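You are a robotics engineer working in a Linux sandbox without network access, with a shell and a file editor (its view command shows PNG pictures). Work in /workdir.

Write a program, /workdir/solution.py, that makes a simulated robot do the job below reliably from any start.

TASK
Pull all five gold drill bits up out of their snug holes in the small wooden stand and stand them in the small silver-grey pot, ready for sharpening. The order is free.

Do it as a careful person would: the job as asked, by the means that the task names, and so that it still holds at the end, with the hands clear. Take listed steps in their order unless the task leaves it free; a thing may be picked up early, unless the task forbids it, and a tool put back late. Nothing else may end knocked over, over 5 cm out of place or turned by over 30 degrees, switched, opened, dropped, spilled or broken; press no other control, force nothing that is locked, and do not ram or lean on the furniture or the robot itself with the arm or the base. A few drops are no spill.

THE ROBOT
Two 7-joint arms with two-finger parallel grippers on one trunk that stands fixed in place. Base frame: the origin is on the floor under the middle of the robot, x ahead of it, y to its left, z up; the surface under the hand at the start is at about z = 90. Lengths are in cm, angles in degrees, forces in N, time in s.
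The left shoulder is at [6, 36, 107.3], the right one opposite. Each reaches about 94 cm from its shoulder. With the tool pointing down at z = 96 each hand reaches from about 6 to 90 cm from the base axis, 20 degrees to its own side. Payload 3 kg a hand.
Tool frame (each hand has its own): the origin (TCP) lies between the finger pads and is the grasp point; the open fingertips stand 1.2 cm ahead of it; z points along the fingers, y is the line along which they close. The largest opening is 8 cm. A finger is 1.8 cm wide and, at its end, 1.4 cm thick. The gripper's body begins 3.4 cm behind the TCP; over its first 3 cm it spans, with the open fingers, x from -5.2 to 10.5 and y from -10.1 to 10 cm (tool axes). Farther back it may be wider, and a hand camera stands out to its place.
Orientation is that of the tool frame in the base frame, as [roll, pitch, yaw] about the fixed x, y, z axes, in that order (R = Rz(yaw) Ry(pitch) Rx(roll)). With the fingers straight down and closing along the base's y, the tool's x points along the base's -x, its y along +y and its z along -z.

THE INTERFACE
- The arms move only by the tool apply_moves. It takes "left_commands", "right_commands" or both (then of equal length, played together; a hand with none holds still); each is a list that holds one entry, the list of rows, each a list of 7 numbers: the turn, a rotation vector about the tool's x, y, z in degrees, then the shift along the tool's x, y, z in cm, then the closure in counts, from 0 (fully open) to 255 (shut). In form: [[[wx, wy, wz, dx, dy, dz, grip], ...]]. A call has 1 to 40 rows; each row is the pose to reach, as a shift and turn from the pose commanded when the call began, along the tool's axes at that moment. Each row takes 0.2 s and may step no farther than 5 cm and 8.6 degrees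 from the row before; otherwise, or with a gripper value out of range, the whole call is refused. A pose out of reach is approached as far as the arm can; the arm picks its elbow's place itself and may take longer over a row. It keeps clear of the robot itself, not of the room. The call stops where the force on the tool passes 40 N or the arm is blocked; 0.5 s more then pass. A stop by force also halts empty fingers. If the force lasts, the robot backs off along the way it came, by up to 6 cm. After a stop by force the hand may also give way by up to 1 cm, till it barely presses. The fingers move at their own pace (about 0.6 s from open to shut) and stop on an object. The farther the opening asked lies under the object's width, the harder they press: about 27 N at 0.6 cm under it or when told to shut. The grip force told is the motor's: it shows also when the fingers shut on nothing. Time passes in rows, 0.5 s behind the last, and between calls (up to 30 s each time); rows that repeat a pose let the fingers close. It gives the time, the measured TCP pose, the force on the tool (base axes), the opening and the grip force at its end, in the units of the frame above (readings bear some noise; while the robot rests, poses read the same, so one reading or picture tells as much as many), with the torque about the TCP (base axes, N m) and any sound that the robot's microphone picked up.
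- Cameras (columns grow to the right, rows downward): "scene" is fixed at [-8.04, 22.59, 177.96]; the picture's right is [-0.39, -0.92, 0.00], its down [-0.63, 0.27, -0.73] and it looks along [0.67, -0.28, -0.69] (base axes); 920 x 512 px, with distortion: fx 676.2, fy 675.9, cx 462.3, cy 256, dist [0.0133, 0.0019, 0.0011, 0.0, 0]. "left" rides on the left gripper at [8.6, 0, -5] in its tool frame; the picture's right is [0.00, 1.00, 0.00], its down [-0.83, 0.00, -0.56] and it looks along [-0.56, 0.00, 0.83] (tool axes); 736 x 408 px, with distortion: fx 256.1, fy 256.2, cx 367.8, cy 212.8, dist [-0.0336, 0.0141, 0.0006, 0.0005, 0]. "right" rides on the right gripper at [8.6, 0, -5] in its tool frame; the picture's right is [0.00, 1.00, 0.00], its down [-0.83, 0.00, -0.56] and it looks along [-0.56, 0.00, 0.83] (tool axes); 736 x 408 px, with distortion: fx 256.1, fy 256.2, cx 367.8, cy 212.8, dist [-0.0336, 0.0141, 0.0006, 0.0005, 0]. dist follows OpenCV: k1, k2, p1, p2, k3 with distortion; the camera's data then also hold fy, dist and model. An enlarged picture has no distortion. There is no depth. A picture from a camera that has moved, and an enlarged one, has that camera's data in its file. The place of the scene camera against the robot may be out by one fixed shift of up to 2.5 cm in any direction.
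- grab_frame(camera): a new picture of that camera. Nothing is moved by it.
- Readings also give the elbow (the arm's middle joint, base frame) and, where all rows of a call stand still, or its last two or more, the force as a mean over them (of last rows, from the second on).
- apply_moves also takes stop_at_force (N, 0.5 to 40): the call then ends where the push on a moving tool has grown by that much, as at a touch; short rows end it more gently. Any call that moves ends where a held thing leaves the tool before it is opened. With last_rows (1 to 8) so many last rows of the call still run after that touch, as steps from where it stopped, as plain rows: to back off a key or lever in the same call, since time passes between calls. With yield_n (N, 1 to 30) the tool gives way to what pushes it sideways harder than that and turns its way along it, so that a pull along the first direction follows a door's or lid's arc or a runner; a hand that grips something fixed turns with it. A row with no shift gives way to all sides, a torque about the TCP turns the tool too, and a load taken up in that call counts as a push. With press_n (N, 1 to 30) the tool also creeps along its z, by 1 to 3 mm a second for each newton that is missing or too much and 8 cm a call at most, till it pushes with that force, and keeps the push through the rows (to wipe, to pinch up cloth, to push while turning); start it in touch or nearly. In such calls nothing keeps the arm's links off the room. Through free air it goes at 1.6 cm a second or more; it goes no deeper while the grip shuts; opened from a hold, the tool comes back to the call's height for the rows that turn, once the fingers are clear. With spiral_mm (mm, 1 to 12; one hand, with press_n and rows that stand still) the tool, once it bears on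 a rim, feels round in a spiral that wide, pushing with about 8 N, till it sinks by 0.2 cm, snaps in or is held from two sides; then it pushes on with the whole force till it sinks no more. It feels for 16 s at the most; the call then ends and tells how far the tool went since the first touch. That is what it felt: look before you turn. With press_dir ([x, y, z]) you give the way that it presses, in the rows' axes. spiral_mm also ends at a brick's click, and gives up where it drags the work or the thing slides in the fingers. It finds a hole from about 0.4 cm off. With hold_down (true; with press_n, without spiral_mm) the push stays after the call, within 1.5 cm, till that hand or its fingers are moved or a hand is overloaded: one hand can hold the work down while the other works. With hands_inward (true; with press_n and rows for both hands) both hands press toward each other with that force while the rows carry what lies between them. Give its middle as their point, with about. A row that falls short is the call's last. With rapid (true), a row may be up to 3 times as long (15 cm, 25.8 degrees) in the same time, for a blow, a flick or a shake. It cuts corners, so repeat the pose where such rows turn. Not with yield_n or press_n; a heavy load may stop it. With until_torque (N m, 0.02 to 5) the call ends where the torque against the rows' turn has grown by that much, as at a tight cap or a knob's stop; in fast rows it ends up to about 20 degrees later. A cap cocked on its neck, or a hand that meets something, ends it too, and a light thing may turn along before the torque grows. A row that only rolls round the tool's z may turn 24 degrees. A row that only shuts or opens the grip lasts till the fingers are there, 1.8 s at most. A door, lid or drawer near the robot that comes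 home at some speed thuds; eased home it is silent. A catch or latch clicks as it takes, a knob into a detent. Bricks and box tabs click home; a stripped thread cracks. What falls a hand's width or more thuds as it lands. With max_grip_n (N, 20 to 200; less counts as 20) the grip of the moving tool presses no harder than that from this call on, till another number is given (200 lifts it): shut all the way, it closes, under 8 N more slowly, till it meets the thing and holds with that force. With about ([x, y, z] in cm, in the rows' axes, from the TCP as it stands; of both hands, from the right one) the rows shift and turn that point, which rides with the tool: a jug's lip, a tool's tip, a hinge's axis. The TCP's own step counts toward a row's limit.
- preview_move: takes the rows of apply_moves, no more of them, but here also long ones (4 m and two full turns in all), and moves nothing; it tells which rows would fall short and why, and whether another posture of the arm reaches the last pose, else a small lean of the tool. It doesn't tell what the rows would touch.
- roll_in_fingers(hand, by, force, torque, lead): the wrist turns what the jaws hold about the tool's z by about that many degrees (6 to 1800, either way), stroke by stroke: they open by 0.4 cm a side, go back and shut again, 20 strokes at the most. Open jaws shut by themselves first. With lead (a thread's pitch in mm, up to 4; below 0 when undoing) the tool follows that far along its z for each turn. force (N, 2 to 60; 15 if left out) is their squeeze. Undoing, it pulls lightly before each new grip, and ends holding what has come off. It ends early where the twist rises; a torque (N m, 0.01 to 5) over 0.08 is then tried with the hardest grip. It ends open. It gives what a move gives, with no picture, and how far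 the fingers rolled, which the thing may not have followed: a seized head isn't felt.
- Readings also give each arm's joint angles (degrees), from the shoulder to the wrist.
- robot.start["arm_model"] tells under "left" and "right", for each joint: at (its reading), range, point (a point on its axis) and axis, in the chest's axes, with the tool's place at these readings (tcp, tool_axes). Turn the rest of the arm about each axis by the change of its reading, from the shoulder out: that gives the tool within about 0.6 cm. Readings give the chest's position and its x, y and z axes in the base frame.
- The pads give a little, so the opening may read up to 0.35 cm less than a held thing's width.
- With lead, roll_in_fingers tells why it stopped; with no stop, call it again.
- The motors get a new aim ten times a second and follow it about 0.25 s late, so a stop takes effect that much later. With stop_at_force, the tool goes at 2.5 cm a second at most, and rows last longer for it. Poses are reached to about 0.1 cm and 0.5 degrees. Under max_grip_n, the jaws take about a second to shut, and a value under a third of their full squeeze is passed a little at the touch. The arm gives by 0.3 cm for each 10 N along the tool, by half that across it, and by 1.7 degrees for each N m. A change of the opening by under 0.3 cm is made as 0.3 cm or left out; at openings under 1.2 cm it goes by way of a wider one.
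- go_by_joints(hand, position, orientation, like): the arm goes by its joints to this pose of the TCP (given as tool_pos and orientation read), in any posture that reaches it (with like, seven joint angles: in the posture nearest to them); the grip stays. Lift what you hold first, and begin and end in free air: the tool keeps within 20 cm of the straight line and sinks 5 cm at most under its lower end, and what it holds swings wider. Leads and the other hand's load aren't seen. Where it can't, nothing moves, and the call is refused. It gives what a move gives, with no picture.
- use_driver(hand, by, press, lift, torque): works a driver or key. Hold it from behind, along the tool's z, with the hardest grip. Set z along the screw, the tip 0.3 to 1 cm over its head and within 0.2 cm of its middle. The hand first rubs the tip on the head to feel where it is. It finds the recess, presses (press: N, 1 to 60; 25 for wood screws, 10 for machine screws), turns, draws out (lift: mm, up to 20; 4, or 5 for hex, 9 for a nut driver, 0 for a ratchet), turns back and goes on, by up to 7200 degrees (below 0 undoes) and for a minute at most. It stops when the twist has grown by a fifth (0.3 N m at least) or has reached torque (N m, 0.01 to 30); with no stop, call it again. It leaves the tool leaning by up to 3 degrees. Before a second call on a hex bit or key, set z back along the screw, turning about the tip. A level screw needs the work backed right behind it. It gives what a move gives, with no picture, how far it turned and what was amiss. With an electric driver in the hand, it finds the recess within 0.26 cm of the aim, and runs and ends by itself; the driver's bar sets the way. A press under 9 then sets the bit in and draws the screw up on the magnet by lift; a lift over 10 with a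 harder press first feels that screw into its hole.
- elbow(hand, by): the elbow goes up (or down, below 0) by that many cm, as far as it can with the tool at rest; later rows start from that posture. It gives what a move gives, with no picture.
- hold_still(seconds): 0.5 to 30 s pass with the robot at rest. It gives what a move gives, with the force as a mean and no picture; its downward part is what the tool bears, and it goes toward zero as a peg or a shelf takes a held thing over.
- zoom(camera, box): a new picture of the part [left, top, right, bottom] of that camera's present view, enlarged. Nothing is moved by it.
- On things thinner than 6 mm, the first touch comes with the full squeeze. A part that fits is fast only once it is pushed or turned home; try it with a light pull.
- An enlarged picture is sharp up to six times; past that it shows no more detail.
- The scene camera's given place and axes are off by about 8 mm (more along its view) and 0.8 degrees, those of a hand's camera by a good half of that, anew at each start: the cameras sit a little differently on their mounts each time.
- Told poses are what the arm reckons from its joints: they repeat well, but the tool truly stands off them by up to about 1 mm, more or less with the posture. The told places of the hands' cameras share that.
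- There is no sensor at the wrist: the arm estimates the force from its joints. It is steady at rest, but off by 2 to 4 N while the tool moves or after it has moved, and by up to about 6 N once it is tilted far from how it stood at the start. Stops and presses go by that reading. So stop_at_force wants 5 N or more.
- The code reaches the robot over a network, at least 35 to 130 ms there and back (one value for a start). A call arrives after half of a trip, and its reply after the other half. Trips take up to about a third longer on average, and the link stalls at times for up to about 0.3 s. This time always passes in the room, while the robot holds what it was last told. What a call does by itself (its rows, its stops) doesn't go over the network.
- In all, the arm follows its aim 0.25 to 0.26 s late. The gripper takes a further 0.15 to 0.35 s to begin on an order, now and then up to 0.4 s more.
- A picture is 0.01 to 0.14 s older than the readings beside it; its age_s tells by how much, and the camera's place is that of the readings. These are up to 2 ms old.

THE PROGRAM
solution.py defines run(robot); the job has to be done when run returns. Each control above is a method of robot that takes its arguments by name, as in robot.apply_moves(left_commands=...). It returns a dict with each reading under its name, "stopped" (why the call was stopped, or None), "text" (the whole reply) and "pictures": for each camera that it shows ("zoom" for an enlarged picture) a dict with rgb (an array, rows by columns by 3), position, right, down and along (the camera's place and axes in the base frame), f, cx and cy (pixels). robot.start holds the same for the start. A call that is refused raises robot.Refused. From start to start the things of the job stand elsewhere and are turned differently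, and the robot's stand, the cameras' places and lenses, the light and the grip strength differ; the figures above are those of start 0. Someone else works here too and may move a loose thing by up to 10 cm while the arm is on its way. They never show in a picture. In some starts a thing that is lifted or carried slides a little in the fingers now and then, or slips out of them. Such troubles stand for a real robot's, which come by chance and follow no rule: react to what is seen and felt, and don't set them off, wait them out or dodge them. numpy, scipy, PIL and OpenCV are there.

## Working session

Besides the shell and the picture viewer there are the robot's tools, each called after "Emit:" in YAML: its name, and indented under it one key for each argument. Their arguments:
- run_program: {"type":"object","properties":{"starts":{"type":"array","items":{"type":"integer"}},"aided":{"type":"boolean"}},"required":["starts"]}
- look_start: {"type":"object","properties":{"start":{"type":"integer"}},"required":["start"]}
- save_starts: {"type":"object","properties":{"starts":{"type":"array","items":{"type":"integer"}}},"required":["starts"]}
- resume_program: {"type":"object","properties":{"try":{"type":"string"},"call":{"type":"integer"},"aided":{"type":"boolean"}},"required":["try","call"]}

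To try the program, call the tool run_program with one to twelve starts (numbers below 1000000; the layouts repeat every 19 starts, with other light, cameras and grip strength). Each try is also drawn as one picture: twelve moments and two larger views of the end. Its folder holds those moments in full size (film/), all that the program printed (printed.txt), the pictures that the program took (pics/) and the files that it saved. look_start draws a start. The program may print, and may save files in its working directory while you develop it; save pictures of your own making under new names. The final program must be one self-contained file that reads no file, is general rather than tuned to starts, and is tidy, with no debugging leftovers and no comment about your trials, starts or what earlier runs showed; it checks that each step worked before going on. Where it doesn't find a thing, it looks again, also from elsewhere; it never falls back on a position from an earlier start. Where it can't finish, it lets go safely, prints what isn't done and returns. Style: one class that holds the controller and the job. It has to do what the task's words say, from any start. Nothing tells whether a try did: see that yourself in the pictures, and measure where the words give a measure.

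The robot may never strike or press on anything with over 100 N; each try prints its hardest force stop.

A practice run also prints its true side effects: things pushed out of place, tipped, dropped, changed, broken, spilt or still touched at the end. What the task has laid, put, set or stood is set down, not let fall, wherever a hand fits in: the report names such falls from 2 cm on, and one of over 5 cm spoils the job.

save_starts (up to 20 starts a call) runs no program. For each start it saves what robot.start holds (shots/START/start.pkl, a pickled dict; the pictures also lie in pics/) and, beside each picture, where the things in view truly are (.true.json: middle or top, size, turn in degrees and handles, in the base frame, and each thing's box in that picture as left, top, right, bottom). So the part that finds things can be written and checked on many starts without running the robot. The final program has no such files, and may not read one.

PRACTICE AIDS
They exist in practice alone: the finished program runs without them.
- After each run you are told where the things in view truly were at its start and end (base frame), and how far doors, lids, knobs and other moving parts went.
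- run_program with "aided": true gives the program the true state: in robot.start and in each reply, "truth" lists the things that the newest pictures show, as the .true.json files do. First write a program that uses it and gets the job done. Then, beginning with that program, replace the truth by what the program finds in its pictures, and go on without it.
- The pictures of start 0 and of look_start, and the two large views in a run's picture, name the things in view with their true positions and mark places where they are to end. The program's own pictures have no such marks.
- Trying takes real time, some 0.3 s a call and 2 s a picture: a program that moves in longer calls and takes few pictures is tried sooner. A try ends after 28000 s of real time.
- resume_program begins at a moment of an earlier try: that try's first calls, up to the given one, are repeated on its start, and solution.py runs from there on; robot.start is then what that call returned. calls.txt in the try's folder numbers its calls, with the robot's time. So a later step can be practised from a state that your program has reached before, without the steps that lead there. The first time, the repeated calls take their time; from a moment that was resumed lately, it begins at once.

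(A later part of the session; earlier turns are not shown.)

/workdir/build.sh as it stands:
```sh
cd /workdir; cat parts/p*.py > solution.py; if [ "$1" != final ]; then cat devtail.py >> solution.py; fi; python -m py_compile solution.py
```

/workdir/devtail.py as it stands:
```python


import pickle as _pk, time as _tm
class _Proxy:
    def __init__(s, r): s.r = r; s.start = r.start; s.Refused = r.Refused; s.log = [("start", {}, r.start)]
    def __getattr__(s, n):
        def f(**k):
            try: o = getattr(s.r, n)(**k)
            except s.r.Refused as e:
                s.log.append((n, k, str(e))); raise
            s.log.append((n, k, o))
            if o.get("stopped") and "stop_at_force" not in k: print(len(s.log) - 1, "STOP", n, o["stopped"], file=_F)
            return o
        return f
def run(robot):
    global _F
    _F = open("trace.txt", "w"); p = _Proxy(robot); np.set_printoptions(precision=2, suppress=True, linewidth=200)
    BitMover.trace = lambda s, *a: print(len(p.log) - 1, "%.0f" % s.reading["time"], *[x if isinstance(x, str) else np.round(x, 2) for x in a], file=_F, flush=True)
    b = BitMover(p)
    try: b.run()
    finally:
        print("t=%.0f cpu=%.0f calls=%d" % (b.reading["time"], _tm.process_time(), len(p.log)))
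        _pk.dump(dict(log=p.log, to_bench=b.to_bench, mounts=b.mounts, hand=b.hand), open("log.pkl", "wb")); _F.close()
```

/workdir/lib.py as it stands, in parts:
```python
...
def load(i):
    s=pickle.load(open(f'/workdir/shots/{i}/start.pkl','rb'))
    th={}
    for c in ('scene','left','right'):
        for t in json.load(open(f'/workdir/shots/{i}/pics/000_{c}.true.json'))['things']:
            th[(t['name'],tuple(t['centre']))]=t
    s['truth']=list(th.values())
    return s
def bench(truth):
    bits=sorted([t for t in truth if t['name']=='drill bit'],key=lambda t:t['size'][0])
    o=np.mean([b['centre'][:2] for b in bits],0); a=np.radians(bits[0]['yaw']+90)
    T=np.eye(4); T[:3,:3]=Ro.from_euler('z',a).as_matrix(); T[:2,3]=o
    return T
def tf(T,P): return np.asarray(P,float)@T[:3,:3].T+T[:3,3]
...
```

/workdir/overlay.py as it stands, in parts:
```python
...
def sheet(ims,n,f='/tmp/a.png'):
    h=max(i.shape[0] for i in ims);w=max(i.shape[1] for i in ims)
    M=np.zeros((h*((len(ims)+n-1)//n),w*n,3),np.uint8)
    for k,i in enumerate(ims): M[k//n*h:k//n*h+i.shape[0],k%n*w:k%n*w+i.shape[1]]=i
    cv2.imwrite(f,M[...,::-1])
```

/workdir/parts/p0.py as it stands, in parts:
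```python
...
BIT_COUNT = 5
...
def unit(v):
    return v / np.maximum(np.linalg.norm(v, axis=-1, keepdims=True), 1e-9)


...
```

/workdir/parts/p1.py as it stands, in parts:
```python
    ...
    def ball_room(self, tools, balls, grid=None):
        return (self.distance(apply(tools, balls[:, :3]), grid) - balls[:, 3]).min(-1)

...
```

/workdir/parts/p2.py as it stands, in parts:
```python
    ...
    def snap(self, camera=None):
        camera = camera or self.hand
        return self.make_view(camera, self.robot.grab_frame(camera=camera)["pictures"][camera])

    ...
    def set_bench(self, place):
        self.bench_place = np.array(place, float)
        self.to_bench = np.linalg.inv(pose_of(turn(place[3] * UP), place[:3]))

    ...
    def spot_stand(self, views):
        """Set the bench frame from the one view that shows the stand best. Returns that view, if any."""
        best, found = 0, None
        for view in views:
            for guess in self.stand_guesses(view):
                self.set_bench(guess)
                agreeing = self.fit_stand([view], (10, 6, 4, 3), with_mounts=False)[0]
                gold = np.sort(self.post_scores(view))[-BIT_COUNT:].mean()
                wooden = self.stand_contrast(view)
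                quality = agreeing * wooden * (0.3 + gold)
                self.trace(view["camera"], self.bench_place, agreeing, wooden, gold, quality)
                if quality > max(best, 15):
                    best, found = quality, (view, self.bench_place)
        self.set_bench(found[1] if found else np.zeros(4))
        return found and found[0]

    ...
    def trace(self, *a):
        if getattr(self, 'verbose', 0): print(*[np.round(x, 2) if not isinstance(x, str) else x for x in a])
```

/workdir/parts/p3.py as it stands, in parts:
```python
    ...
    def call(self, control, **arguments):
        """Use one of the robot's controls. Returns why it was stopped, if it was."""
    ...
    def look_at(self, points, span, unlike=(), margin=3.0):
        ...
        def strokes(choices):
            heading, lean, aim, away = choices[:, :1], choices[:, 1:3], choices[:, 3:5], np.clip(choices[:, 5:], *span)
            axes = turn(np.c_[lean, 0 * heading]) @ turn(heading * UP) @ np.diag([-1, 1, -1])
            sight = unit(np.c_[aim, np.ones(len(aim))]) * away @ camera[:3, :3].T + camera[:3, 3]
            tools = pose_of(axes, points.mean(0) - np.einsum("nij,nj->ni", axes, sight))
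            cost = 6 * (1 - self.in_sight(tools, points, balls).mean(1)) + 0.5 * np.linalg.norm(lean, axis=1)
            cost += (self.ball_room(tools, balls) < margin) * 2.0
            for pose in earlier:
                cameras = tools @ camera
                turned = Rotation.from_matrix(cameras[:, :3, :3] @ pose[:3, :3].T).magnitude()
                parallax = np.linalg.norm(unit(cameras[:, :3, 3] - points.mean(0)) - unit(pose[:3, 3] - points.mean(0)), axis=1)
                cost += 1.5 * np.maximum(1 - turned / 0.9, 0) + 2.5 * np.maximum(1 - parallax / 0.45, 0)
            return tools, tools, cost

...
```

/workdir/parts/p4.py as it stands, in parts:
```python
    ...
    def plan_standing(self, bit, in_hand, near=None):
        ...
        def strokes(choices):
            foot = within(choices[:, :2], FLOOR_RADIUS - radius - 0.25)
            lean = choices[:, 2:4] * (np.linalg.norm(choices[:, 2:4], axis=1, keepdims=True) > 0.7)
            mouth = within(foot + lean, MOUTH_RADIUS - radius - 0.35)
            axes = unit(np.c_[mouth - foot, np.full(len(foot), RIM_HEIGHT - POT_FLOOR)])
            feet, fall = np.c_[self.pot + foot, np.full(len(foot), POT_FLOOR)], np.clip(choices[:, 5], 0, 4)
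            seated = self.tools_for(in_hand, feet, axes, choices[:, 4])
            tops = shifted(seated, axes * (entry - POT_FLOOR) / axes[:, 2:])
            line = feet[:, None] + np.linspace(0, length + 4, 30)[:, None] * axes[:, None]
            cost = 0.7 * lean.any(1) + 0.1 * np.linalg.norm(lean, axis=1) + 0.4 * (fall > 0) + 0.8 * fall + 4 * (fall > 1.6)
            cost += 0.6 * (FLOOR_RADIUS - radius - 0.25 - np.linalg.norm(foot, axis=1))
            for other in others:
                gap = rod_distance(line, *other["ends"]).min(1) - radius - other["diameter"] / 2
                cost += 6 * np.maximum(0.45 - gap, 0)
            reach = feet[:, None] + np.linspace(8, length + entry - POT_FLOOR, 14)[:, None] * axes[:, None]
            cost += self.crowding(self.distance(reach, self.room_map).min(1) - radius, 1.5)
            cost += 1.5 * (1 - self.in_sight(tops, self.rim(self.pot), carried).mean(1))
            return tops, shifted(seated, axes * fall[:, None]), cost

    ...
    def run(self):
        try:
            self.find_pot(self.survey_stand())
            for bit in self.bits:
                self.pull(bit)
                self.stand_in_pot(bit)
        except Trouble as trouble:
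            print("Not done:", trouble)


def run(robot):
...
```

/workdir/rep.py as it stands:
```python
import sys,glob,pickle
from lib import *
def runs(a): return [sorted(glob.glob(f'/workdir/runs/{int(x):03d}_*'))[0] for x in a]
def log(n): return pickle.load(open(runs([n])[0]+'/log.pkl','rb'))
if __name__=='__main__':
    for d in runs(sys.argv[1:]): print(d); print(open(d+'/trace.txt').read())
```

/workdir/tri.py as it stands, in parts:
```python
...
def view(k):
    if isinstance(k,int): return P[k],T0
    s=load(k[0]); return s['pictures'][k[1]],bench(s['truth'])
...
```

View /workdir/runs/008_start0/film.png

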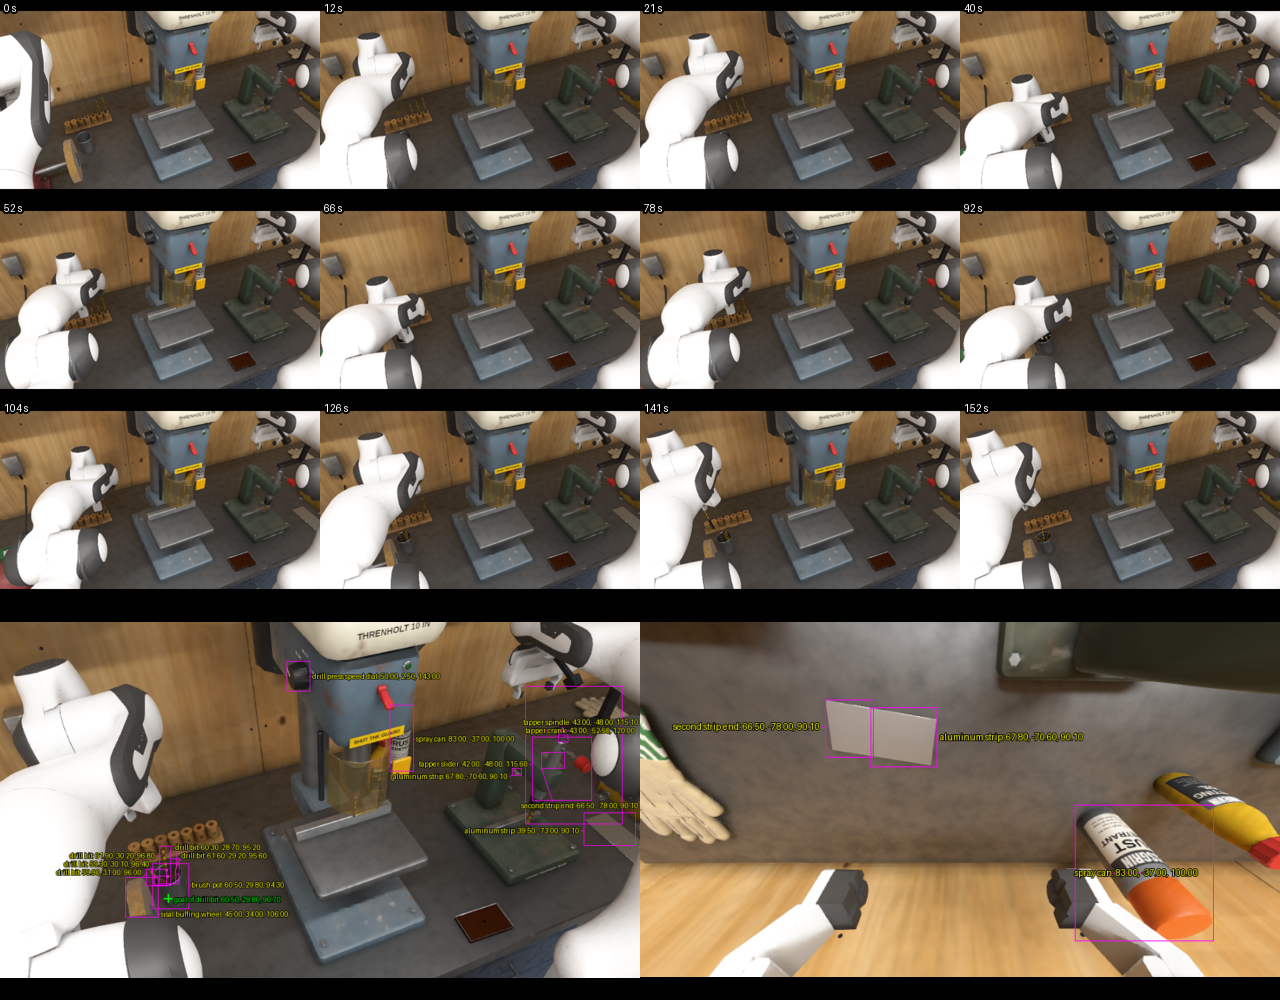

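```bash
cd /workdir; cat > tr.py <<'E'
import sys
from rep import *
def story(n,full=False):
    D=log(n); L=D['log']; i=int(runs([n])[0].split('start')[1].split('_')[0]); T=bench(load(i%19)['truth']); Ti=np.linalg.inv(T); h=D['hand']
    E=Ti@np.linalg.inv(D['to_bench']); print(n,'start',i,'frame err',E[:3,3],'%.2f'%np.degrees(E[1,0]),'mount',D['mounts'][h][:3],np.degrees(D['mounts'][h][3:]))
    last={}; tool=None
    for k,(name,a,o) in enumerate(L):
        if isinstance(o,str): print(k,'REFUSED',o[:200]); continue
        if h+'_tool_pos' in o: tool=np.array(o[h+'_tool_pos']); R=Ro.from_euler('xyz',o[h+'_orientation'],degrees=True).as_matrix(); w=o[h+'_width']
        if o.get('stopped'): print(k,name,'stopped:',o['stopped'])
        for t in o.get('truth',[]) if o.get('pictures') else []:
            if t['name'] not in('drill bit','brush pot'): continue
            key=t['name'][0]+str(min(t['size']) if t['name'][0]=='d' else ''); c=np.array(t['centre']); loc=R.T@(c-tool)
            held=t['name'][0]=='d' and abs(loc[1])<.4 and abs(w-min(t['size']))<.2 and np.linalg.norm(loc)<8
            v=np.r_[loc,0] if held else np.r_[tf(Ti,c),t['tilt']/10]
            if key in last and (last[key][0]!=held or abs(last[key][1]-v).max()>.18) : print(k,key,'HELD' if held else '',v[:3].round(1),'tilt',t['tilt'],t['foot_top_z']); last[key]=held,v
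            last.setdefault(key,(held,v))
if __name__=='__main__':
    for n in sys.argv[1:]: story(n)
E
python tr.py 8; python - <<'E'
from rep import *
from overlay import sheet
L=log(8)['log']
sheet([L[k][2]['pictures']['left']['rgb'][60:408,200:540] for k in (12,21,24,27,42,57,72,89)],4)
print([t for t in L[89][2]['truth'] if 'bit' in t['name']][0])
E
```

```text
8 start 0 frame err [-0.04  0.05  0.  ] -0.06 mount [ 0.04  0.29 -0.21] [ 0.11  0.03 -0.01]
18 d0.6 HELD [-0.   0.   4.5] tilt 0 [98.3, 108.6]
27 d0.6  [-13.2   5.7  95.6] tilt 1 [90.4, 100.7]
33 d0.7 HELD [-0.1  0.   4.4] tilt 0 [98.1, 109.2]
39 d0.6 HELD [-1.7 -0.1  4.9] tilt 0 [90.4, 100.7]
42 d0.7  [-13.7   7.3  95.9] tilt 0 [90.4, 101.5]
42 d0.6  [-13.1   5.7  95.5] tilt 0 [90.4, 100.7]
48 d0.8 HELD [-0.1 -0.   4.7] tilt 0 [98.3, 110.2]
57 d0.8  [-16.    4.8  96.3] tilt 0 [90.4, 102.3]
64 d0.9 HELD [-0.1 -0.   5. ] tilt 0 [98.5, 111.2]
72 d0.9  [-14.1   4.4  96.7] tilt 0 [90.4, 103.1]
79 d1.0 HELD [-0.2 -0.   5.6] tilt 0 [98.2, 111.7]
89 d1.0  [-13.1   6.2  96.8] tilt 24 [90.3, 103.2]
89 d0.9  [-15.7   6.1  96.4] tilt 24 [90.3, 102.4]
89 d0.8  [-15.1   7.   96. ] tilt 23 [90.3, 101.7]
89 d0.7  [-13.4   5.2  95.6] tilt 24 [90.3, 100.9]
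89 d0.6  [-14.7   4.7  95.2] tilt 24 [90.4, 100.1]
{'name': 'drill bit', 'centre': [61.9, 30.2, 96.8], 'size': [1.0, 1.0, 13.5], 'yaw': -42.0, 'tilt': 24, 'foot_top_z': [90.3, 103.2]}
```

View /tmp/a.png

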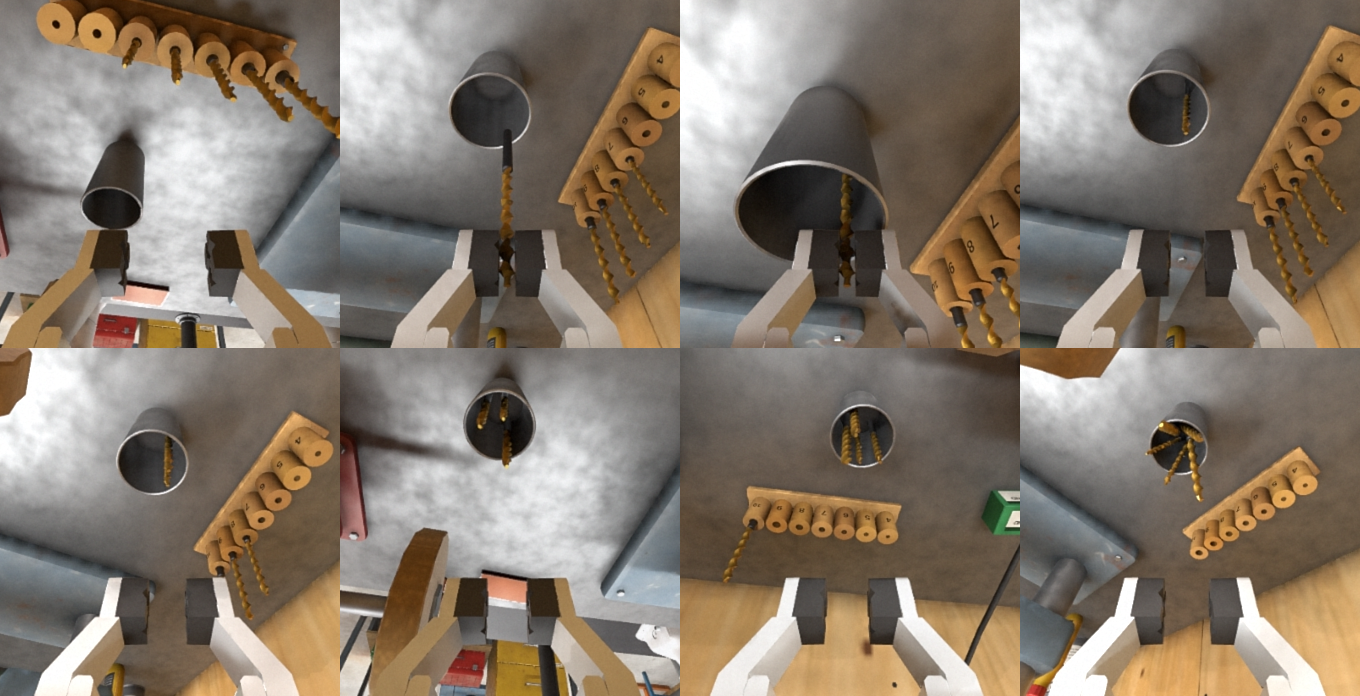

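```bash
cd /workdir; python - <<'E'
p='parts/p4.py'; s=open(p).read()
s=s.replace('''                cost += 6 * np.maximum(0.45 - gap, 0)
''','''                cost += 6 * np.maximum(0.45 - gap, 0)
                apart = np.arctan2(*foot.T) - np.arctan2(*(other["ends"][0, :2] - self.pot))
                cost += 0.5 * (1 - np.cos(BIT_COUNT * apart)) / len(others) * (len(others) < BIT_COUNT - 1)
''')
s=s.replace("cost = 0.7 * lean.any(1)","cost = 1.2 * lean.any(1)")
s=s.replace('''            print("Not done:", trouble)
''','''            print("Not done:", trouble)
            self.snap(); self.snap("scene"); self.call("hold_still", seconds=3); self.snap(); self.snap("scene")
''')
open(p,'w').write(s)
p='parts/p3.py'; s=open(p).read()
s=s.replace('''            cost += (self.ball_room(tools, balls) < margin) * 2.0
''','''            cameras = tools @ camera
            bearing = unit(cameras[:, :3, 3] - points.mean(0))
            cost += 4 * np.maximum(0.85 - bearing[:, 2], 0) + 2.0 * (self.ball_room(tools, balls) < margin)
''')
s=s.replace('''                cameras = tools @ camera
                turned''','''                turned''')
s=s.replace("np.linalg.norm(unit(cameras[:, :3, 3] - points.mean(0)) - unit(","np.linalg.norm(bearing - unit(")
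open(p,'w').write(s)
p='parts/p2.py'; s=open(p).read()
s=s.replace('''                self.trace(view["camera"], self.bench_place, agreeing, wooden, gold, quality)
''','')
s=s.replace('''        self.set_bench(found[1] if found''','''        self.trace("spot", best)
        self.set_bench(found[1] if found''')
open(p,'w').write(s)
E
sh build.sh
```

```text
(no output)
```

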